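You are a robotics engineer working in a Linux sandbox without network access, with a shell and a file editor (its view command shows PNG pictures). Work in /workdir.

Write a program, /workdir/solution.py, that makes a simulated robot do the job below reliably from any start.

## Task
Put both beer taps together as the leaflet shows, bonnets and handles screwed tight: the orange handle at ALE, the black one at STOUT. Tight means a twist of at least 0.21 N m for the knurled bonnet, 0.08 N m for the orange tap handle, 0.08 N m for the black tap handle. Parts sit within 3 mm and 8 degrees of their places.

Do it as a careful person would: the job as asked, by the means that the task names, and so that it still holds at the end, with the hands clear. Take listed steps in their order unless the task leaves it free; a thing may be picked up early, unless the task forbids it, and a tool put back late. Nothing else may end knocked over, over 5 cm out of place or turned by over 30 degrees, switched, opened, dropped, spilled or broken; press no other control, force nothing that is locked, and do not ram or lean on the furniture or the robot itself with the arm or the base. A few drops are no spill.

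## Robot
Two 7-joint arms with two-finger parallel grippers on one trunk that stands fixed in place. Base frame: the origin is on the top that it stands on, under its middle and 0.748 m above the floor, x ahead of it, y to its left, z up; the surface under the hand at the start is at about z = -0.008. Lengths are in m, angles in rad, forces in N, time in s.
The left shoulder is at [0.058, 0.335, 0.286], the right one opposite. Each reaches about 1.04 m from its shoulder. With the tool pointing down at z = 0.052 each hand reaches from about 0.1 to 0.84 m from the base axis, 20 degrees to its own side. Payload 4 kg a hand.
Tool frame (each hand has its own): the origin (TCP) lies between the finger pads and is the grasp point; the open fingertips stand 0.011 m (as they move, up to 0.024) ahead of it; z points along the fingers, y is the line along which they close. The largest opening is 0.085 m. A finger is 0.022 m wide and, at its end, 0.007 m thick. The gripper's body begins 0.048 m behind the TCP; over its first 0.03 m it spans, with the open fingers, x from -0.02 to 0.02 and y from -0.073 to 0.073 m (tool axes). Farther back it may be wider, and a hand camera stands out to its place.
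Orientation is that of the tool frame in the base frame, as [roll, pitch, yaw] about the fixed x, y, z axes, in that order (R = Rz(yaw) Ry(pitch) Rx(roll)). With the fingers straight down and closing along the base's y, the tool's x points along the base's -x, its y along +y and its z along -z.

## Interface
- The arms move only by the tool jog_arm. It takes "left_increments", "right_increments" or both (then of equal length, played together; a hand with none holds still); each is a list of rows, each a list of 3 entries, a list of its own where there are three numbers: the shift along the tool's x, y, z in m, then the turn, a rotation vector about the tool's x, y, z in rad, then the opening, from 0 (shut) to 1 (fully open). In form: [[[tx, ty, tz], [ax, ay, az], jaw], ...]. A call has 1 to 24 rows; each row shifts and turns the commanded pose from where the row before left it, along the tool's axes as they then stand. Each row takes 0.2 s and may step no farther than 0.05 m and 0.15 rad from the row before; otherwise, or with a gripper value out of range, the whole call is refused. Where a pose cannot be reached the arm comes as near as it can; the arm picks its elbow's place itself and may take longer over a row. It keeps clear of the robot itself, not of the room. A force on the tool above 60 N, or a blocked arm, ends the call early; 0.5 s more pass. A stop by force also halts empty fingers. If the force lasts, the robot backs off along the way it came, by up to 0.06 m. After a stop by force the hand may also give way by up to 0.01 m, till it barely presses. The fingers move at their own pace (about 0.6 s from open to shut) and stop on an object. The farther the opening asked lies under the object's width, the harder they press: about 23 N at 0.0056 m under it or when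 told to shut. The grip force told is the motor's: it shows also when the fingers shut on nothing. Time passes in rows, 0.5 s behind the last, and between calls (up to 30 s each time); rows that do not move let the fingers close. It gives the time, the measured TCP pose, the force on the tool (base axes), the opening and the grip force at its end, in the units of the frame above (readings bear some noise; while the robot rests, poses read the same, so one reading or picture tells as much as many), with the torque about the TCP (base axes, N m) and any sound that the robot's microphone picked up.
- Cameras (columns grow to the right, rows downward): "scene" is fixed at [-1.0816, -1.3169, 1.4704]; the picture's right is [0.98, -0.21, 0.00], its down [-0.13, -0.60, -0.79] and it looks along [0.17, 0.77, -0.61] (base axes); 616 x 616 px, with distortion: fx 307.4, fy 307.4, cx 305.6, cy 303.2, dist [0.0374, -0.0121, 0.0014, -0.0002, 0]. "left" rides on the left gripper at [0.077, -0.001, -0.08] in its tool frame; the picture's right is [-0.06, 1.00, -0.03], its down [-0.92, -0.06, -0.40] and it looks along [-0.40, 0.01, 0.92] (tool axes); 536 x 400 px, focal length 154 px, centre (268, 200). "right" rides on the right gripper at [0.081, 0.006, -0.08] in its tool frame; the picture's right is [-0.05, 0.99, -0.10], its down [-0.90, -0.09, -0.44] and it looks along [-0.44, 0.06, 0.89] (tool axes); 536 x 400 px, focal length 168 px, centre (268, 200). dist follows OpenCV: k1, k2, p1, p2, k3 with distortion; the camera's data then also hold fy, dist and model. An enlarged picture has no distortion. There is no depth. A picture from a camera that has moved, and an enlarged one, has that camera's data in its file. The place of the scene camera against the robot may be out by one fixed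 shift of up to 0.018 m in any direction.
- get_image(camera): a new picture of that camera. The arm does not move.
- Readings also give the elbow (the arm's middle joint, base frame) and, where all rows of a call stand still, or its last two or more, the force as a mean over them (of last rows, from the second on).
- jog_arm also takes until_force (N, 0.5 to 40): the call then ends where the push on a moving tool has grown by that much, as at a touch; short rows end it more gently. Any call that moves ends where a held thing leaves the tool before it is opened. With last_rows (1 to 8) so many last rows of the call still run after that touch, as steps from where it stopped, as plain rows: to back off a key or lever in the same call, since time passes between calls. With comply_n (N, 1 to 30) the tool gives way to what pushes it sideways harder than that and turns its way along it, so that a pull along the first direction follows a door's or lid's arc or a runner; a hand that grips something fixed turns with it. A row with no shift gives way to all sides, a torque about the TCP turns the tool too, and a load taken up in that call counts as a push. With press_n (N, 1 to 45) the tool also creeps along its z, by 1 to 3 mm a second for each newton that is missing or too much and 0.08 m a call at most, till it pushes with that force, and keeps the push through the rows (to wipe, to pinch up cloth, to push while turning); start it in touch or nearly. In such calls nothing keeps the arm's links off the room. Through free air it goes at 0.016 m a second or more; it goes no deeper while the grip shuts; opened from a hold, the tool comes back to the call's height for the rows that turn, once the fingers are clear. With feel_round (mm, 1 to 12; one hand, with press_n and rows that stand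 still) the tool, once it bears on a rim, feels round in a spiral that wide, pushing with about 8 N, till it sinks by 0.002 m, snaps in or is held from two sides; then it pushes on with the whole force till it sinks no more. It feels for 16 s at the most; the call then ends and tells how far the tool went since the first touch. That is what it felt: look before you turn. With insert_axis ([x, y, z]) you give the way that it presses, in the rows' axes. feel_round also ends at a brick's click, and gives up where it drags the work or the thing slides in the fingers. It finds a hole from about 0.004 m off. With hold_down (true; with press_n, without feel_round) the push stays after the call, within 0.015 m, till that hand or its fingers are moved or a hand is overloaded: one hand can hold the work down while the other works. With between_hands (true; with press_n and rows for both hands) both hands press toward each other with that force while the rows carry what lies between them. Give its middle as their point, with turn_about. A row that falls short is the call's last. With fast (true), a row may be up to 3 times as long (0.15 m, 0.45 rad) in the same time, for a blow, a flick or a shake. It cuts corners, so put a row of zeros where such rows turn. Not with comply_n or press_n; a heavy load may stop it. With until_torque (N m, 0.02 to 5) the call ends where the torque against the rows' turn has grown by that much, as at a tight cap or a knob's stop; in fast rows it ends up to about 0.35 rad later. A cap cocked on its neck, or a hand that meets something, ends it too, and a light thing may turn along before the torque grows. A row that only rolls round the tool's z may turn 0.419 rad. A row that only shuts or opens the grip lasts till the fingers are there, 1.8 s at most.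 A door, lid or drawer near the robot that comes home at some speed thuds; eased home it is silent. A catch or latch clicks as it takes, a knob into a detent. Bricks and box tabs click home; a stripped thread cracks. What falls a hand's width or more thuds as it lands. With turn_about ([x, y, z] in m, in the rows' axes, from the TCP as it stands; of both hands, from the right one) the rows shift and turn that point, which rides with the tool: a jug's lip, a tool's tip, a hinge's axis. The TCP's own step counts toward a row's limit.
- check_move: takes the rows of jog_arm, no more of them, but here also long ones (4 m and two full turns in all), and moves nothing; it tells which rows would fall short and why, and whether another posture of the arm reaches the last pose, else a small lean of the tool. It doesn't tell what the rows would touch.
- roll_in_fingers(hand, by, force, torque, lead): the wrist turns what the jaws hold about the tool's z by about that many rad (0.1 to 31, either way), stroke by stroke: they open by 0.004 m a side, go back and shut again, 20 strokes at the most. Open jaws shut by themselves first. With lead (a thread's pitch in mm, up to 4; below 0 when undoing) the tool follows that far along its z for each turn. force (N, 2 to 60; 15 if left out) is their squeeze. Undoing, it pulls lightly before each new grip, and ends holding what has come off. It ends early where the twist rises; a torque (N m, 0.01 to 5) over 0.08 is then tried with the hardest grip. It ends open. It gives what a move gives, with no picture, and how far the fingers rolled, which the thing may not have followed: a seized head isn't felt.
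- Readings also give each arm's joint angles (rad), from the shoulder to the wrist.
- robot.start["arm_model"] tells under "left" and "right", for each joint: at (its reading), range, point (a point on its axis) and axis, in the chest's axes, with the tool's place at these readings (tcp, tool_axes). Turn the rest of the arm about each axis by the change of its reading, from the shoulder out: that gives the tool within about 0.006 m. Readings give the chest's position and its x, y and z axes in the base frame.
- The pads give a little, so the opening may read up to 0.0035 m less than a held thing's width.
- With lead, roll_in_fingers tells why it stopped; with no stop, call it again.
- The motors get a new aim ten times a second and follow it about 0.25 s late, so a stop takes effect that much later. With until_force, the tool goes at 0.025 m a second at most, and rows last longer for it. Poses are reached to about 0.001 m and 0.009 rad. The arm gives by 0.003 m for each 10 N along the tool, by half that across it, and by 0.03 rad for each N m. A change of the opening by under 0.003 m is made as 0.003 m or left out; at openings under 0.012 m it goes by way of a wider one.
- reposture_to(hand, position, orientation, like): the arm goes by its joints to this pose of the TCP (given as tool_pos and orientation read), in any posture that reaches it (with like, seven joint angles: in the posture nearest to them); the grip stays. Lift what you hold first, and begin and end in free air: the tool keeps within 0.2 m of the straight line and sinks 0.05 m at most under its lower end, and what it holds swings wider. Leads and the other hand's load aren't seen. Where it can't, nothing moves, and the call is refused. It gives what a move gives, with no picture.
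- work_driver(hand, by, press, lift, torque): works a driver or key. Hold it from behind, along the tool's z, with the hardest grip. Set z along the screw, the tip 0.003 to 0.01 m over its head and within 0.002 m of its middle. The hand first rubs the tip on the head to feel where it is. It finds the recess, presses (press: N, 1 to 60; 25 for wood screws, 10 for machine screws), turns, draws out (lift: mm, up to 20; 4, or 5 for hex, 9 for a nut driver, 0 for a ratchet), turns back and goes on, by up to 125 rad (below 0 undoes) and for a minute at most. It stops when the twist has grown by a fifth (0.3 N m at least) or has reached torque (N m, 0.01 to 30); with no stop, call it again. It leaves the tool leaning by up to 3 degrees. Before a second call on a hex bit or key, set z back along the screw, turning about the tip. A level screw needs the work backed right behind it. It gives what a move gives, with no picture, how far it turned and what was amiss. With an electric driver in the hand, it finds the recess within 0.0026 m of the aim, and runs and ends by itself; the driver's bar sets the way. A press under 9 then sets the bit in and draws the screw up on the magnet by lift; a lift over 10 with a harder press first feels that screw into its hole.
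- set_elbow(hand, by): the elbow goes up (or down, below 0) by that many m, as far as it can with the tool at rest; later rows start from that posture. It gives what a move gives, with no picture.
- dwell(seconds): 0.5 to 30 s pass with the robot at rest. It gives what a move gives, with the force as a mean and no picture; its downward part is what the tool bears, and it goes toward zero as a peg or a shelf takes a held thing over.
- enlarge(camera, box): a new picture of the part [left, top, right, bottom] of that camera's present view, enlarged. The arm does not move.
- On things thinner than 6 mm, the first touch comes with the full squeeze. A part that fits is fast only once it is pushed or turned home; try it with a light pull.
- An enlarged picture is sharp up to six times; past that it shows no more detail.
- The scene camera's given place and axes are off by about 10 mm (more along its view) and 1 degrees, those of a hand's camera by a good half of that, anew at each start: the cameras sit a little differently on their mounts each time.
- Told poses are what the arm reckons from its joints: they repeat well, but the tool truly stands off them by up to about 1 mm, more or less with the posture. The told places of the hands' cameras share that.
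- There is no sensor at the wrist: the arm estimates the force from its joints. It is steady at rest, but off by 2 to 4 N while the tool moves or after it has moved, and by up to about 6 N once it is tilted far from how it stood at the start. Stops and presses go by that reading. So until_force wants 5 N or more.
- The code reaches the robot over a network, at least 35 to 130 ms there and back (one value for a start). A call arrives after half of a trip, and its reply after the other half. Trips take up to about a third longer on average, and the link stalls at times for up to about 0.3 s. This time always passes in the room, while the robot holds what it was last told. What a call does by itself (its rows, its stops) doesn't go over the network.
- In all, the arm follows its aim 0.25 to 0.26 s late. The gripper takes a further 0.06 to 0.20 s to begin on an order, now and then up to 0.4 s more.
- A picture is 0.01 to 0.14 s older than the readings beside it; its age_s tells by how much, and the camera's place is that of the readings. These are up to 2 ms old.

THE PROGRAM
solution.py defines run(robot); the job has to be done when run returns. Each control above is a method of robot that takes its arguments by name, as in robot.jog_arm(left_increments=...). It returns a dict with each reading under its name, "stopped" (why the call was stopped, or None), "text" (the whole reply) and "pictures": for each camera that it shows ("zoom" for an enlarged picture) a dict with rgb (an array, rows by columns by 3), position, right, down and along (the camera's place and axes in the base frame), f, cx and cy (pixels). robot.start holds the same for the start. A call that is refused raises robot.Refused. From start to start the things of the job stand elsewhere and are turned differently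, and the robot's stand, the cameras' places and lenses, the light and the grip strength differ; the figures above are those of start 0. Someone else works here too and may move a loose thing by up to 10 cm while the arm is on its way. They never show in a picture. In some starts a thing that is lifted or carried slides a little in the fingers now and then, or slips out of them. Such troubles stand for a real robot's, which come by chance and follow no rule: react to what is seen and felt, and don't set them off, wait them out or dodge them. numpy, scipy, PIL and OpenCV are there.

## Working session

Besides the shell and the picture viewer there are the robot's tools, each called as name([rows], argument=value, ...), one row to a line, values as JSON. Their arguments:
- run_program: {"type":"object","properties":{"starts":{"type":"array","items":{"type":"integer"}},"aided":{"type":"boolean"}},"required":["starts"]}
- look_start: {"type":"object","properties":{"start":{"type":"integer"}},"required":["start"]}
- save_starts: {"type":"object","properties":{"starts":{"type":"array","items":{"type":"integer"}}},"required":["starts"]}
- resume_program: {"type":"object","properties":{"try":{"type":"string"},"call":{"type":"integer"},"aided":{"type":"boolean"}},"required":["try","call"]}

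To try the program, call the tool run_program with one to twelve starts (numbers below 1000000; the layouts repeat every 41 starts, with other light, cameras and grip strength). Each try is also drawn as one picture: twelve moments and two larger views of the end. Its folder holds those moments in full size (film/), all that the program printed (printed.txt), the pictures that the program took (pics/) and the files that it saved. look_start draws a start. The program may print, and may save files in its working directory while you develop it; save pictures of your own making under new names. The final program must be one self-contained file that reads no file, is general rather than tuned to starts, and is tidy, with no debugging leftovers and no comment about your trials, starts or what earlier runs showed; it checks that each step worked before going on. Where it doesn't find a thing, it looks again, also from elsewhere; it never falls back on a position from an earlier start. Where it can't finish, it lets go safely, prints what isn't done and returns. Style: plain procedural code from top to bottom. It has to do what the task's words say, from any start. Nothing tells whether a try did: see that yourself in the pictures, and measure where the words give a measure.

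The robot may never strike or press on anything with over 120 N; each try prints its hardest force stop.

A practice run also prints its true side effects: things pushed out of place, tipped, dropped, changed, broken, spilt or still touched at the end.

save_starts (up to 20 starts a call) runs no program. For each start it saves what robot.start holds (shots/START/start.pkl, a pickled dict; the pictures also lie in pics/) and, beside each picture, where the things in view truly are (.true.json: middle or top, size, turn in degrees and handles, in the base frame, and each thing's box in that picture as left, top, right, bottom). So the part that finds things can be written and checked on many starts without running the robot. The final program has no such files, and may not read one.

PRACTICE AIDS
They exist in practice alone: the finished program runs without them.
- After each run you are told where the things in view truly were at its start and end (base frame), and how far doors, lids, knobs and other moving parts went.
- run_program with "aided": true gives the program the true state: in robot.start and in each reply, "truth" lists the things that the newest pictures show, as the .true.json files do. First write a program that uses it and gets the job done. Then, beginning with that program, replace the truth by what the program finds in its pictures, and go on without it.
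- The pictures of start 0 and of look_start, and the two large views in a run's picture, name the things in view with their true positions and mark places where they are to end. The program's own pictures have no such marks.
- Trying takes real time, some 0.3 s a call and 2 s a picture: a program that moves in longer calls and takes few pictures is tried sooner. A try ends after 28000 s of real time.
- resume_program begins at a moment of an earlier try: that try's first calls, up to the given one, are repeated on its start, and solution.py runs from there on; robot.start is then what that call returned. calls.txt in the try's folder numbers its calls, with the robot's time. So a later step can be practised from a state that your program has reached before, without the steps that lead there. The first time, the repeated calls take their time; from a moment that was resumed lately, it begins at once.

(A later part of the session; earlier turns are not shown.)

```bash
cd /workdir && ls && ls dev src && wc -l src/* && cat src/a_head.py src/b_shapes.py
```

```text
dev
pics
runs
shots
solution.py
src
start0
tab.py
v.png
v2.png
dev:
_left.py
_max.py
_state.py
build.sh
c1.py
c2.py
c3.py
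e1.py
e2.py
e3.py
e4.py
e5.py
e6.py
e7.py
e8.py
e9.py
ed.py
full.py
g.py
lab.py
lib0.py
log.sh
map_101.pkl
map_102.pkl
map_104.pkl
map_111.pkl
map_112.pkl
map_114.pkl
map_118.pkl
map_119.pkl
map_121.pkl
map_82.pkl
map_83.pkl
map_85.pkl
map_86.pkl
map_90.pkl
mos.py
off.py
par.sh
pics.py
q.py
q2.py
qfind.py
qplan.py
spy.py
state.py
t1.py
t2.py
t3.py
t4.py
t5.py
tune.py
util.py
x0.py

src:
a_head.py
b_shapes.py
c_arms.py
d_vision.py
e_look.py
f_find.py
g_scene.py
h_grip.py
i_fit.py
y_job.py
  131 src/a_head.py
  165 src/b_shapes.py
  256 src/c_arms.py
  163 src/d_vision.py
   85 src/e_look.py
  210 src/f_find.py
  150 src/g_scene.py
  296 src/h_grip.py
  191 src/i_fit.py
   51 src/y_job.py
 1698 total
"""Puts two beer taps together: levers, washers, bonnets, collars, then handles.

Things are found by fitting their outlines to the edges in the hand cameras'
pictures. Lengths are in m unless a table says mm; a pose is (position, axes).
"""
from functools import lru_cache
from itertools import chain, product
from types import SimpleNamespace as Record

import cv2
import numpy as np
from scipy.fft import fft2, ifft2
from scipy.optimize import least_squares
from scipy.spatial.transform import Rotation

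MM = 0.001
X, Y, Z = np.eye(3)
HANDS = ("left", "right")
SIDE = {"left": 1, "right": -1}
OTHER = {"left": "right", "right": "left"}
DOWN = np.diag([-1.0, 1.0, -1.0])
WIDEST = 0.085


# ---------------------------------------------------------------- geometry

def unit(v):
    return v / np.maximum(np.linalg.norm(v, axis=-1, keepdims=True), 1e-12)


def length(v):
    return np.linalg.norm(v, axis=-1)


def turn(vector):
    return Rotation.from_rotvec(vector).as_matrix()


def turn_between(axes, other):
    """The rotation vector, in the first axes, that leads to the other axes."""
    return Rotation.from_matrix(axes.T @ other).as_rotvec()


def angle(a, b):
    return np.arctan2(length(np.cross(a, b)), np.sum(a * b, axis=-1))


def angle_about(axis, a, b):
    return np.arctan2(np.sum(np.cross(a, b) * axis, axis=-1), np.sum(a * b, axis=-1))


def swing(a, b):
    """The shortest rotation from one direction to another."""
    axis = np.cross(a, b)
    if length(axis) < 1e-9:
        axis = np.cross(a, X if abs(a[0]) < 0.9 else Y)
    return turn(unit(axis) * angle(a, b))


def compose(a, b):
    return a[0] + a[1] @ b[0], a[1] @ b[1]


def invert(a):
    return -a[1].T @ a[0], a[1].T


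def shifted(pose, by):
    return pose[0] + by, pose[1]


def placed(thing, pose):
    return Record(**{**vars(thing), "pose": pose})


def among(thing, things):
    return any(thing is other for other in things)


def box(pose, low, high, size=MM):
    """A solid is (middle, axes, half sizes, whether it is a cylinder)."""
    low, high = np.array(low) * size, np.array(high) * size
    return pose[0] + pose[1] @ (low + high) / 2, pose[1], np.abs(high - low) / 2, False


def rod(pose, start, end, radius, size=MM):
    a, b = (pose[0] + pose[1] @ np.array(p) * size for p in (start, end))
    half = np.array([radius * size, radius * size, length(b - a) / 2])
    return (a + b) / 2, swing(Z, unit(b - a)), half, True


def distance(solids, points, limit=0.03):
    """Signed distance from each point to the nearest solid, up to a limit."""
    flat = points.reshape(-1, 3)
    best = np.full(len(flat), limit)
    low, high = flat.min(axis=0, initial=9), flat.max(axis=0, initial=-9)
    for middle, axes, half, is_round in solids:
        extent = np.abs(axes) @ half + limit
        if np.any(middle + extent < low) or np.any(middle - extent > high):
            continue
        near = np.flatnonzero(np.abs(flat[:, 2] - middle[2]) < extent[2])
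        for k in (0, 1):
            near = near[np.abs(flat[near, k] - middle[k]) < extent[k]]
        local = np.abs((flat[near] - middle) @ axes)
        out = local - half
        if is_round:
            out[:, 0] = np.hypot(local[:, 0], local[:, 1]) - half[0]
            out[:, 1] = -1
        found = length(np.maximum(out, 0)) + np.minimum(out.max(axis=1), 0)
        best[near] = np.minimum(best[near], found)
    return best.reshape(points.shape[:-1])


def hidden(solids, eye, points):
    """For each point, whether a solid lies between it and the eye."""
    if not solids:
        return np.zeros(len(points), bool)
    middle, axes, half, is_round = (np.array(column) for column in zip(*solids))
    start = np.einsum("si,sij->sj", eye - middle, axes)[:, None]
    ray = (points - eye) @ axes + 1e-12
    a, b = (-half[:, None] - start) / ray, (half[:, None] - start) / ray
    enter, leave = np.minimum(a, b).max(axis=2), np.maximum(a, b).min(axis=2)
    square = np.sum(ray[..., :2] ** 2, axis=2)
    nearest = -np.sum(ray[..., :2] * start[..., :2], axis=2) / square
    chord = nearest ** 2 - (np.sum(start[..., :2] ** 2, axis=2) - half[:, :1] ** 2) / square
    chord = np.where(is_round[:, None], np.sqrt(np.maximum(chord, 0)), np.inf)
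    enter, leave = np.maximum(enter, nearest - chord), np.minimum(leave, nearest + chord)
    short_of = 1 - 3 * MM / length(points - eye)
    return np.any((enter > 0) & (enter < np.minimum(leave, short_of)), axis=0)


# ---------------------------------------------------------------- shapes, in mm

# Cross sections (radius, height) of the turned parts, about their middles, as fitted.
BALL = [(6.8 * np.sin(a), -11.5 + 6.8 * np.cos(a)) for a in np.linspace(0.61, 2.6, 7)]
HANDLE = [(0.1, 52.5), (6.2, 52.5), (12.9, 43.2), (13.3, 41.5), (13.1, 30.0), (8.6, -24.0),
          (9.5, -35.2), (9.4, -35.22), (9.4, -52.5), (4.1, -52.5)]
SECTION = {
    "lever": [(0.1, 30.0), (3.0, 30.0), (3.9, 28.7), *BALL, (0.1, -18.3)],
    "washer": [(4.45, -2.5), (4.45, 2.5), (9.87, 2.5), (9.87, -2.5)],
    "bonnet": [(4.85, 5.0), (4.85, 8.5), (14.2, 8.5), (14.75, 6.2), (14.75, -8.5),
               (10.2, -8.5), (10.2, 5.0)],
    "collar": [(4.45, -5.0), (4.45, 5.0), (9.07, 5.0), (9.07, -5.0)],
    "orange handle": HANDLE,
    "black handle": HANDLE,
}
HALF_HEIGHT = {kind: max(z for _, z in section) for kind, section in SECTION.items()}
HANDLES = ("orange handle", "black handle")

# The stand's axes: origin in the middle of its label, x toward the back plate.
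PLATE = 5.0
NECKS = np.array([(67.3, 58.0, 84.7), (67.3, -58.0, 84.7)])

# A drying board's axes: origin in the middle of its top, x along its length.
BOARD = 18.0
BOARD_SEAT = {"lever": np.array([-45.0, 30.0, 18.6]), "washer": np.array([-55.0, -30.0, 10.0])}

BASE = np.zeros(3), np.eye(3)
ROBOT_BODY = [rod(BASE, (0, 0, -20), (0, 0, 55), 55), box(BASE, (-120, -35, 40), (72, 35, 80)),
              rod(BASE, (0, 0, 60), (-150, 0, 720), 32), box(BASE, (-180, -70, 720), (-30, 70, 880)),
              *(rod(BASE, (60, y, 0), (60, y, 345), 56) for y in (330, -330)),
              *(box(BASE, (8, y - 52, -20), (112, y + 52, 5)) for y in (330, -330))]


def rectangle(x0, x1, y0, y1, z, step=3.0):
    """Points and tangents along a level rectangle's sides, short of the corners."""
    corners = np.array([(x0, y0, z), (x1, y0, z), (x1, y1, z), (x0, y1, z)], float)
    return joined([line(a, b, step, 4.0) for a, b in zip(corners, np.roll(corners, -1, axis=0))])


def line(a, b, step, inset=0.0):
    a, b = np.array(a, float), np.array(b, float)
    along = np.linspace(inset, length(b - a) - inset, max(int(length(b - a) / step), 2))
    return a + along[:, None] * unit(b - a), np.tile(unit(b - a), (len(along), 1))


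def circle(radius, height, count=48):
    around = np.arange(count) * 2 * np.pi / count
    cos, sin = np.cos(around)[:, None], np.sin(around)[:, None]
    return radius * (cos * X + sin * Y) + height * Z, cos * Y - sin * X


def joined(curves):
    return tuple(np.vstack(column) for column in zip(*curves))


def turned_outline(section, eye):
    """The rims and flanks of a turned part that show from the eye."""
    corners = np.array(section)
    sides = np.roll(corners, -1, axis=0) - corners
    normals = unit(sides[:, ::-1] * [-1, 1])
    step = max(1.0, np.ptp(corners[:, 1]) / 55)
    away, bearing = np.hypot(eye[0], eye[1]) + 1e-6, np.arctan2(eye[1], eye[0])
    curves = []
    for k, (radius, height) in enumerate(corners):
        faces = [n for n in (normals[k - 1], normals[k]) if n[0] > -0.5]
        if normals[k - 1] @ normals[k] < 0.85 and radius > 1:
            points, tangents = circle(radius, height, max(int(5 * radius / step), 28))
            outward = (points[:, :2] @ eye[:2]) / radius - radius
            shows = np.any([n[0] * outward + n[1] * (eye[2] - height) > 0 for n in faces], axis=0)
            curves.append((points[shows], tangents[shows]))
        if normals[k, 0] > 0.3:
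            cos = (radius - normals[k, 1] / normals[k, 0] * (eye[2] - height)) / away
            count = round(length(sides[k]) / step * away / length(eye))
            if abs(cos) < 0.97 and count:
                flank = corners[k] + (np.arange(count)[:, None] + 0.5) / count * sides[k]
                for around in (bearing - np.arccos(cos), bearing + np.arccos(cos)):
                    plane = np.array([(np.cos(around), np.sin(around), 0), Z])
                    curves.append((flank @ plane, np.tile(unit(sides[k]) @ plane, (count, 1))))
    return joined(curves)


def outline(kind, eye):
    """Points and tangents of the edges that a thing shows to an eye, in its own axes."""
    if kind == "label":
        return joined([rectangle(-12.5, 12.5, y, y + 75.8, 0, 2) for y in (-96, 20.2)])
    if kind == "stand":
        return joined([rectangle(-17, 137, -108.5, 108.5, 0), rectangle(118.5, 127.5, -100, 100, 88)])
    if kind == "board":
        return rectangle(-85, 85, -60, 60, 0)
    if kind == "leaflet":
        corners = [(-98, -213, 0), (-98, 213, 0), (57, 213, 268), (57, -213, 268)]
        return joined([line(a, b, 10, 8) for a, b in zip(corners, np.roll(corners, -1, axis=0))])
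    if kind == "neck":
        return joined([circle(9.75, 0), circle(7.12, 0)])
    return turned_outline(SECTION[kind], eye)


def solids_of(thing):
    """The room that a thing takes up."""
    boxes, rods = [], []
    if thing.kind == "leaflet":
        sheet = compose(thing.pose, (-98 * thing.size * X, turn(0.524 * Y)))
        return [box(sheet, (-1, -215, 0), (50, 215, 311), thing.size),
                box(thing.pose, (-30, -215, 0), (98, 215, 115), thing.size)]
    if thing.kind == "stand":
        boxes = [((-17, -108.5, -PLATE), (137, 108.5, 0)), ((118.5, -100, 0), (127.5, 100, 88))]
        for x, y, z in NECKS:
            rods += [((44, y, 62), (118, y, 62), 13), ((97, y, 62), (118, y, 62), 18),
                     ((110, y, 62), (118, y, 62), 22), ((x, y, 62), (x, y, z), 10),
                     ((54, y, 52), (35, y, 35), 6), ((35, y, 38), (34, y, 12), 6)]
    elif thing.kind == "board":
        boxes = [((-85, -60, -BOARD), (85, 60, 0))]
        rods = [((40, 30, 0), (40, 30, 12), 3.6), ((-55, -30, 0), (-55, -30, 7.4), 7)]
    elif thing.kind == "lever":
        boxes = [((-6, -2, -30), (6, 2, -15))]
        rods = [((0, 0, -6), (0, 0, 30), 4), ((0, 0, -15), (0, 0, -7), 6.6)]
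    elif thing.kind in HANDLES:
        rods = [((0, 0, -52.5), (0, 0, -12), 9.3), ((0, 0, -12), (0, 0, 15), 11.2),
                ((0, 0, 15), (0, 0, 51), 13.3)]
    else:
        half = HALF_HEIGHT[thing.kind]
        rods = [((0, 0, -half), (0, 0, half), max(r for r, _ in SECTION[thing.kind]))]
    return ([box(thing.pose, *corners, thing.size) for corners in boxes]
            + [rod(thing.pose, *ends, thing.size) for ends in rods])


def fingertip(gap):
    """How far the fingertips stand ahead of the TCP."""
    return np.interp(gap, [0, 0.017, 0.034, 0.043, 0.06, 0.085],
                     [0.024, 0.0242, 0.0231, 0.0221, 0.0191, 0.0112])


def finger_boxes(gap):
    face, tip = gap / 2 / MM, fingertip(gap) / MM
    one = [((-11, face, tip - 38), (11, face + 7, tip)),
           ((-9, face + 7, tip - 38), (9, face + 14, tip - 7)),
           ((-16, face, tip - 55), (16, face + 20, tip - 38)),
           ((-12, face + 20, tip - 55), (12, face + 35, tip - 44)),
           ((-20, face, -48), (20, face / 2 + 55, tip - 55))]
    return [np.array(corners) * [1, side, 1] for corners in one for side in (1, -1)]


HAND_BOXES = [((-20, -70, -92), (20, 70, -48)), ((37, -22, -122), (108, 22, -68)),
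              ((-56, -20, -116), (-30, 20, -74)), ((35, -48, -162), (78, 48, -132))]


def hand_solids(pose, gap):
    return ([box(pose, *corners) for corners in finger_boxes(gap) + HAND_BOXES]
            + [rod(pose, (0, 0, -92), (0, 0, -350), 45)])


@lru_cache(64)
def hand_balls(gap):
    """Balls (x, y, z, radius), in m and tool axes, along the hand's edges."""
    balls = []
    for k, corners in enumerate(finger_boxes(gap) + HAND_BOXES):
        step, radius = (5.6, 0) if k < 4 else (12, 1) if k < 8 else (20, 4)
        ticks = [np.linspace(a, b, int(abs(b - a) / step) + 2) for a, b in zip(*corners)]
        grid = np.stack(np.meshgrid(*ticks), axis=-1).reshape(-1, 3)
        on_face = np.isclose(grid, corners[0]) | np.isclose(grid, corners[1])
        grid = grid[(on_face.sum(axis=1) > 1) | np.isclose(grid[:, 2], corners[1][2])]
        balls.append(np.column_stack([grid, np.full(len(grid), radius)]))
    return np.vstack(balls) * MM
```

```bash
cd /workdir && cat src/c_arms.py src/d_vision.py
```

```text
# ---------------------------------------------------------------- the arms

UPPER_ARM, FOREARM, WRIST_TO_TCP = 0.4208, 0.3143, 0.3095


def shoulder(hand):
    return np.array([0.06, 0.33 * SIDE[hand], 0.2858])


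def posture(hand, place, axes):
    """Joint angles and elbow with which an arm reaches tool poses, elbow up.

    The angles are those of the left arm; the right one's rolling joints read negated.
    """
    pointing = axes[..., 2]
    span = place - WRIST_TO_TCP * pointing - shoulder(hand)
    far = np.clip(length(span), 0.12, UPPER_ARM + FOREARM - 1e-6)
    out = unit(span * [1, 1, 0])
    lean = angle(span, Z) - np.arccos((UPPER_ARM ** 2 + far ** 2 - FOREARM ** 2) / (2 * UPPER_ARM * far))
    upper = np.sin(lean)[..., None] * out + np.cos(lean)[..., None] * Z
    fore = unit(span - UPPER_ARM * upper)
    hinge = unit(np.cross(fore, pointing))
    joints = [-np.arctan2(out[..., 1], out[..., 0]), lean, 0 * lean, angle(upper, fore),
              angle_about(fore, np.cross(Z, out), hinge), angle(fore, pointing),
              angle_about(pointing, hinge, -axes[..., 1])]
    return np.stack(joints, axis=-1), shoulder(hand) + UPPER_ARM * upper


def slack(hand, place, axes):
    """How far, in rad, the arm stays from its nearest joint stop at tool poses."""
    joints = posture(hand, place, axes)[0]
    low = np.array([-2.4, -1.5, -1.0, 0.25, -2.6, 0.12, -3.1])
    high = np.array([2.4, 2.1, 1.0, 2.53, 2.6, 2.02, 3.1])
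    return np.minimum(joints - low, high - joints).min(axis=-1)


def rolled(hand, place, pointing, roll):
    """Tool axes that point as asked, with the last joint at this roll."""
    sideways = unit(np.cross(pointing, [0.6, 0.0, 0.8]))
    axes = np.stack([np.cross(sideways, pointing), sideways, pointing], axis=-1)
    missing = roll - posture(hand, place, axes)[0][..., 6]
    return axes @ turn(missing[..., None] * Z)


def tool_pose(job, arm):
    return (np.array(job.reading[arm.hand + "_tool_pos"]),
            Rotation.from_euler("xyz", job.reading[arm.hand + "_orientation"]).as_matrix())


def finger_gap(job, arm):
    return job.reading[arm.hand + "_finger_gap"]


def wrist_roll(job, arm):
    return SIDE[arm.hand] * job.reading[arm.hand + "_joint angles"][6]


def carried(job, arm):
    """The part in a hand, with its pose in the base frame."""
    return placed(arm.load, compose(tool_pose(job, arm), arm.load.pose))


def arm_solids(job, arm):
    pose = tool_pose(job, arm)
    elbow = np.array(job.reading[arm.hand + "_elbow"])
    wrist = pose[0] - WRIST_TO_TCP * pose[1][:, 2]
    links = [rod(BASE, a, b + 0.05 * unit(b - a), 0.055, 1)
             for a, b in ((shoulder(arm.hand), elbow), (elbow, wrist))]
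    return links + hand_solids(pose, finger_gap(job, arm))


def scenery(job, but=None):
    things = [thing for thing in job.things if thing is not but]
    return job.fixed + [solid for thing in things for solid in solids_of(thing)]


def obstacles(job, arm, but=None):
    return scenery(job, but) + job.keep_out + arm_solids(job, job.arms[OTHER[arm.hand]])


def clearance(hand, solids, places, axes, gap, load=None):
    """Least distance from the hand, its load and the forearm to the solids, for each pose."""
    balls = hand_balls(gap)
    if load:
        radius = max(r for r, _ in SECTION[load.kind]) * load.size
        reach = max(HALF_HEIGHT[load.kind] * load.size - radius, 0)
        along = np.linspace(-reach, reach, 7)[:, None] * load.pose[1][:, 2]
        radius = min(radius, HALF_HEIGHT[load.kind] * load.size)
        balls = np.vstack([balls, np.column_stack([load.pose[0] + along, np.full(7, radius)])])
    points = places[:, None] + balls[:, :3] @ axes.transpose(0, 2, 1)
    wrist = places[:, None] - np.linspace(0.125, WRIST_TO_TCP, 7)[:, None] * axes[:, None, :, 2]
    elbow = posture(hand, places, axes)[1][:, None]
    forearm = wrist[:, -1:] + np.linspace(0, 1, 8)[:, None] * (elbow - wrist[:, -1:])
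    return np.hstack([distance(solids, points, 0.04) - balls[:, 3], distance(solids, wrist, 0.07) - 0.044,
                      distance(solids, forearm, 0.085) - 0.058]).min(axis=1)


def stacked(poses):
    return np.array([pose[0] for pose in poses]), np.array([pose[1] for pose in poses])


def straight(start, goal, step=0.045):
    """Poses, a row apart, on the straight way from one pose to another."""
    twist = turn_between(start[1], goal[1])
    count = int(max(length(goal[0] - start[0]) / step, length(twist) / 0.14)) + 1
    return [(start[0] + t * (goal[0] - start[0]), start[1] @ turn(t * twist))
            for t in np.arange(1, count + 1) / count]


def rows_for(arm, poses):
    opening = float(np.clip(arm.gap / WIDEST, 0, 1))
    return [[(a[1].T @ (b[0] - a[0])).tolist(), turn_between(a[1], b[1]).tolist(), opening]
            for a, b in zip([arm.aim] + poses, poses)]


def catch_up(job, arm):
    """Takes the hand's measured pose as its aim, after the robot has steered by itself."""
    place, axes = tool_pose(job, arm)
    arm.aim = place, axes if length(turn_between(axes, arm.aim[1])) > 0.007 else arm.aim[1]


def jog(job, arm, poses, **options):
    """Takes a hand through poses that lie a row apart. Tells why it stopped early, if it did."""
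    for first in range(0, len(poses), 24):
        some = poses[first:first + 24]
        job.reading = job.robot.jog_arm(**{arm.hand + "_increments": rows_for(arm, some)}, **options)
        arm.aim, reached = some[-1], tool_pose(job, arm)
        short = (length(reached[0] - arm.aim[0]) > 8 * MM
                 or length(turn_between(reached[1], arm.aim[1])) > 0.05)
        if short or job.reading["stopped"] or "press_n" in options:
            catch_up(job, arm)
        if job.reading["stopped"] or (short and "press_n" not in options):
            return job.reading["stopped"] or "fell short"
    return None


def move(job, arm, goal, step=0.045, **options):
    return jog(job, arm, straight(arm.aim, goal, step) + [goal], **options)


def settle(job, arm, goal, tip=BASE[0], **options):
    """Eases a hand to a pose and takes out what a tip on it misses its place by."""
    catch_up(job, arm)
    stop = move(job, arm, goal, 0.008, **options)
    for _ in range(3):
        place, axes = tool_pose(job, arm)
        miss = place + axes @ tip - goal[0] - goal[1] @ tip
        if stop or length(miss) < 0.45 * MM:
            break
        arm.aim = shifted(goal, miss)
        stop = move(job, arm, goal)
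    return stop


def set_gap(job, arm, gap):
    arm.gap = gap
    jog(job, arm, [arm.aim] * 2)


def crossing(job, arm, start, goal, curved):
    """Poses from one pose to another on which the wrist never rolls through its stop."""
    t = np.linspace(0, 1, 400)[:, None]
    places = start[0] + t * (goal[0] - start[0])
    if curved:
        out = (places - shoulder(arm.hand)) * [1, 1, 0]
        radius = length(out[0]) + t * (length(out[-1]) - length(out[0]))
        places += unit(out) * (radius + curved * np.sin(np.pi * t)) - out
    first, last = (posture(arm.hand, *pose)[0][6] for pose in (start, goal))
    first += 2 * np.pi * round((wrist_roll(job, arm) - first) / (2 * np.pi))
    pointing = unit(start[1][:, 2] + t * (goal[1][:, 2] - start[1][:, 2]))
    axes = rolled(arm.hand, places, pointing, first + t[:, 0] * (last - first))
    twists = Rotation.from_matrix(axes[:-1].transpose(0, 2, 1) @ axes[1:]).magnitude()
    rows = np.maximum(length(np.diff(places, axis=0)) / 0.04, twists / 0.12)
    if rows.max() > 0.24:
        return None
    total = np.cumsum(rows)
    marks = np.linspace(0, total[-1], int(total[-1]) + 2)[1:-1]
    return [(places[k], axes[k]) for k in np.searchsorted(total, marks)] + [goal]


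def routes(job, arm, goal):
    """Ways to a pose, up, across and down, that clear everything; the lowest first."""
    solids = obstacles(job, arm)
    gap = max(arm.gap, finger_gap(job, arm))

    def room(poses):
        return clearance(arm.hand, solids, *stacked(poses), gap, arm.load).min()

    tight = min(room([arm.aim, goal]) - 1.5 * MM, 5 * MM)
    for height in np.arange(np.clip(min(arm.aim[0][2], goal[0][2]), 0.1, 0.5), 0.56, 0.045):
        up, over = (shifted(pose, max(height - pose[0][2], 0) * Z) for pose in (arm.aim, goal))
        rise, fall = straight(arm.aim, up, 0.01), straight(over, goal, 0.01)
        if room(rise + fall) < tight:
            continue
        for curved in (0, 0.001, 0.08):
            across = crossing(job, arm, up, over, curved)
            if not across or posture(arm.hand, *stacked(across))[0][:, 3].max() > 2.52:
                continue
            between = [pose for a, b in zip([up] + across, across) for pose in straight(a, b, 0.012)]
            if room(between) > 12 * MM:
                yield straight(arm.aim, up) + across + straight(over, goal)


def can_follow(job, arm, poses):
    every = -(-len(poses) // 22)
    rows = rows_for(arm, poses[:-2][::every] + poses[-2:])
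    try:
        return "fall short" not in job.robot.check_move(**{arm.hand + "_increments": rows})["text"]
    except job.robot.Refused:
        return False


def travel(job, arm, goal, onward=()):
    """Takes a hand to a pose by a clear way, if the poses onward are in reach too."""
    for _, poses in zip(range(3), routes(job, arm, goal)):
        if can_follow(job, arm, poses + list(onward)):
            return not jog(job, arm, poses + [goal] * 2)
    return False


def reposture(job, arm, pose):
    """Goes to a pose by the joints, into the posture with the elbow up."""
    like = posture(arm.hand, *pose)[0] * np.resize([SIDE[arm.hand], 1], 7)
    try:
        job.reading = job.robot.reposture_to(
            hand=arm.hand, position=pose[0].tolist(), like=like.tolist(),
            orientation=Rotation.from_matrix(pose[1]).as_euler("xyz").tolist())
    except job.robot.Refused:
        return travel(job, arm, pose)
    arm.aim = tool_pose(job, arm)
    return not job.reading["stopped"]


def ready_pose(arm):
    place = np.array([0.33, 0.22 * SIDE[arm.hand], 0.39])
    return place, rolled(arm.hand, place, -Z, 0.0)


def park(job, arm):
    """Lifts an arm high over its own column, out of the other's way."""
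    if not arm.parked:
        travel(job, arm, ready_pose(arm))
        place = np.array([0.31, 0.33 * SIDE[arm.hand], 0.7])
        arm.parked = reposture(job, arm, (place, rolled(arm.hand, place, unit(X - Z), 0.0)))


def wake(job, arm):
    if arm.parked:
        arm.parked = not reposture(job, arm, ready_pose(arm))


def use(job, arm):
    park(job, job.arms[OTHER[arm.hand]])
    wake(job, arm)


# ---------------------------------------------------------------- fitting outlines

def camera_pose(picture):
    return picture["position"], np.column_stack([picture[k] for k in ("right", "down", "along")])


def make_view(picture, lens, blockers):
    """A picture, the tool pose it was taken from, and the solids in its way."""
    image = cv2.GaussianBlur(np.sqrt(picture["rgb"].astype(np.float32) + 8), (0, 0), 0.7)
    view = Record(rgb=picture["rgb"], f=picture["f"], lens=lens, blockers=blockers,
                  centre=np.array([picture["cx"], picture["cy"]]) - 0.5,
                  tool=compose(camera_pose(picture), invert(lens.told)), image=image)
    view.grain = float(np.median(length(cv2.Sobel(image, -1, 1, 0, scale=0.125)))) + 0.01
    return view


def eye_of(view):
    return compose(view.tool, view.lens.pose)


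def project(view, points):
    eye, axes = eye_of(view)
    local = (points - eye) @ axes
    return local[..., :2] / np.maximum(local[..., 2:], MM) * view.f + view.centre


def in_picture(view, pixels, border=2):
    height, width = view.image.shape[:2]
    u, v = pixels[..., 0], pixels[..., 1]
    return (u > border) & (v > border) & (u < width - 1 - border) & (v < height - 1 - border)


def sample(image, pixels):
    pixels = np.clip(pixels, -1, 9999).astype(np.float32)
    return cv2.remap(image, pixels, None, cv2.INTER_LINEAR, borderMode=cv2.BORDER_REPLICATE)


def edges_near(view, thing, reach, solids):
    """Looks for edges across a thing's outline, up to reach m to each side of it."""
    eye = eye_of(view)[0]
    place, axes = thing.pose
    points, tangents = outline(thing.kind, axes.T @ (eye - place) / thing.size)
    points, tangents = place + points @ axes.T * thing.size, tangents @ axes.T
    pixels = project(view, points)
    seen = in_picture(view, pixels)
    if seen.sum() >= 8:
        seen[seen] = ~hidden(solids + view.blockers, eye, points[seen])
    if seen.sum() < 8:
        return None
    points, pixels = points[seen], pixels[seen]
    along = unit(project(view, points + 1e-5 * tangents[seen]) - pixels)
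    across = along[:, ::-1] * [1, -1]
    span = int(np.clip(reach * view.f / length(place - eye), 2, 60)) + 2
    steps = np.arange(-span, span + 0.25, 0.5)
    line = pixels[:, None] + steps[:, None] * across[:, None]
    before, on, after = (sample(view.image, line + k * along[:, None]) for k in (-1.5, 0, 1.5))
    profile = (before + on + after) / 3
    rise = length(profile[:, 2:] - profile[:, :-2])
    slant = length(after - before)[:, 2:-2] / 3
    left, peak, right = rise[:, :-2], rise[:, 1:-1], rise[:, 2:]
    strength = peak ** 2 / (peak ** 2 + 8 * slant ** 2 + (2 * view.grain) ** 2)
    strength *= (peak > left) & (peak >= right) & (peak > 0.35 * cv2.dilate(peak, np.ones((1, 13))))
    if thing.kind == "label":
        strength *= np.sum(profile[:, 3:-1] - profile[:, 1:-3], axis=2) < 0
    offset = steps[2:-2] + 0.25 * (right - left) / np.maximum(2 * peak - left - right, 1e-6)
    best = np.argsort(-strength, axis=1)[:, :5]
    return Record(view=view, points=points, pixels=pixels, across=across, share=seen.mean(),
                  offset=np.take_along_axis(offset, best, 1), seen=seen,
                  strength=np.take_along_axis(strength, best, 1),
                  zoom=view.f / length(place - eye))


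def pull(edges, spread):
    """How far, in pixels, and how firmly the edges draw each outline point."""
    spread = max(spread * edges.zoom, 0.7)
    weight = edges.strength ** 2 * np.exp(-0.5 * np.minimum(edges.offset / spread, 30) ** 2)
    offset = np.sum(weight * edges.offset, axis=1) / (weight.sum(axis=1) + 1e-9)
    return offset, weight.max(axis=1)


def pixel_slope(edges):
    """Pixels across the outline for each m that its points move."""
    eye, axes = eye_of(edges.view)
    local = (edges.points - eye) @ axes
    depth = local[:, 2:]
    lean = np.sum(edges.across * local[:, :2], axis=1, keepdims=True) / depth
    return np.hstack([edges.across, -lean]) * (edges.view.f / depth) @ axes.T


def fit(thing, views, reach, freedom, solids=(), axes=BASE[1]):
    """Moves a thing's outline onto the edges in the views and gives the fitted copy.

    freedom tells how far its place (3), turn (3) and size (1) may be out, in these axes;
    each picture may shift a little too. The copy's score tells what share of its outline
    lies on an edge, and seen in how many views.
    """
    thing = Record(**vars(thing))
    views = [Record(**vars(view)) for view in views if edges_near(view, thing, 0, list(solids))]
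    freedom = np.concatenate([freedom, np.repeat([0.0015 * view.f for view in views], 2)]) + 1e-9
    total = np.zeros(len(freedom))
    spreads = [reach * 0.6 ** k for k in range(1, 12) if reach * 0.6 ** k > 0.15 * MM]
    for spread in spreads[:1] + spreads + [0.15 * MM] * 2:
        found = {k: edges_near(view, thing, 2.5 * spread, list(solids)) for k, view in enumerate(views)}
        found = {k: edges for k, edges in found.items() if edges}
        normal, drive = np.diag(freedom ** -2), -total / freedom ** 2
        for k, edges in found.items():
            offset, weight = pull(edges, spread)
            slope, arm = pixel_slope(edges) @ axes, (edges.points - thing.pose[0]) @ axes
            rows = np.column_stack([slope, np.cross(arm, slope), np.sum(arm * slope, axis=1),
                                    np.kron(np.arange(len(views)) == k, edges.across)])
            weight = weight / max(spread * edges.zoom, 0.7) ** 2
            normal += rows.T @ (rows * weight[:, None])
            drive += rows.T @ (weight * offset)
        step = np.linalg.solve(normal, drive)
        total += step
        thing.pose = thing.pose[0] + axes @ step[:3], turn(axes @ step[3:6]) @ thing.pose[1]
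        thing.size *= 1 + step[6]
        for view, shift in zip(views, step[7:].reshape(-1, 2)):
            view.centre = view.centre + shift
    strain = length((total / freedom)[7:].reshape(-1, 2))
    thing.seen = sum(edges.share for edges in found.values())
    thing.score = sum(np.sqrt(pull(edges, 0.25 * MM)[1]).mean() * edges.share / (1 + (strain[k] / 9) ** 2)
                      for k, edges in found.items()) / (thing.seen + 0.1)
    return thing


def best_of(things):
    return max(things, key=lambda thing: thing.score)


def calibrate(lens, sightings):
    """Corrects a camera's place on its hand from (view, label fitted in it) pairs.

    Gives the label as that hand sees it.
    """
    first = sightings[0][1]
    marks = np.array([(0, 58, 0), (0, -58, 0)])
    seen = [project(view, label.pose[0] + marks @ label.pose[1].T * label.size)
            for view, label in sightings]
    doubt = np.array([5 * MM] * 3 + [0.01] * 3 + [0.02] * 3 + [0.1, 0.05])

    def apply(unknown):
        change = unknown * doubt
        lens.pose = compose(lens.told, (change[:3], turn(change[3:6])))
        heading = np.arctan2(first.pose[1][1, 0], first.pose[1][0, 0]) + change[9]
        return Record(kind="label", pose=(first.pose[0] + change[6:9], turn(heading * Z)),
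                      size=first.size * (1 + change[10]))

    def misfit(unknown):
        label = apply(unknown)
        points = label.pose[0] + marks @ label.pose[1].T * label.size
        gaps = [(project(view, points) - pixels).ravel() / view.f / 0.002
                for (view, _), pixels in zip(sightings, seen)]
        return np.concatenate(gaps + [0.5 * unknown])

    best = least_squares(misfit, np.zeros(11), method="lm")
    label, misfits = apply(best.x), np.abs(best.fun[:-11]).reshape(len(sightings), -1).mean(axis=1)
    label.misfit = misfits.max()
    if label.misfit > 1 and len(sightings) > 5:
        return calibrate(lens, [pair for k, pair in enumerate(sightings) if k != misfits.argmax()])
    return label
```

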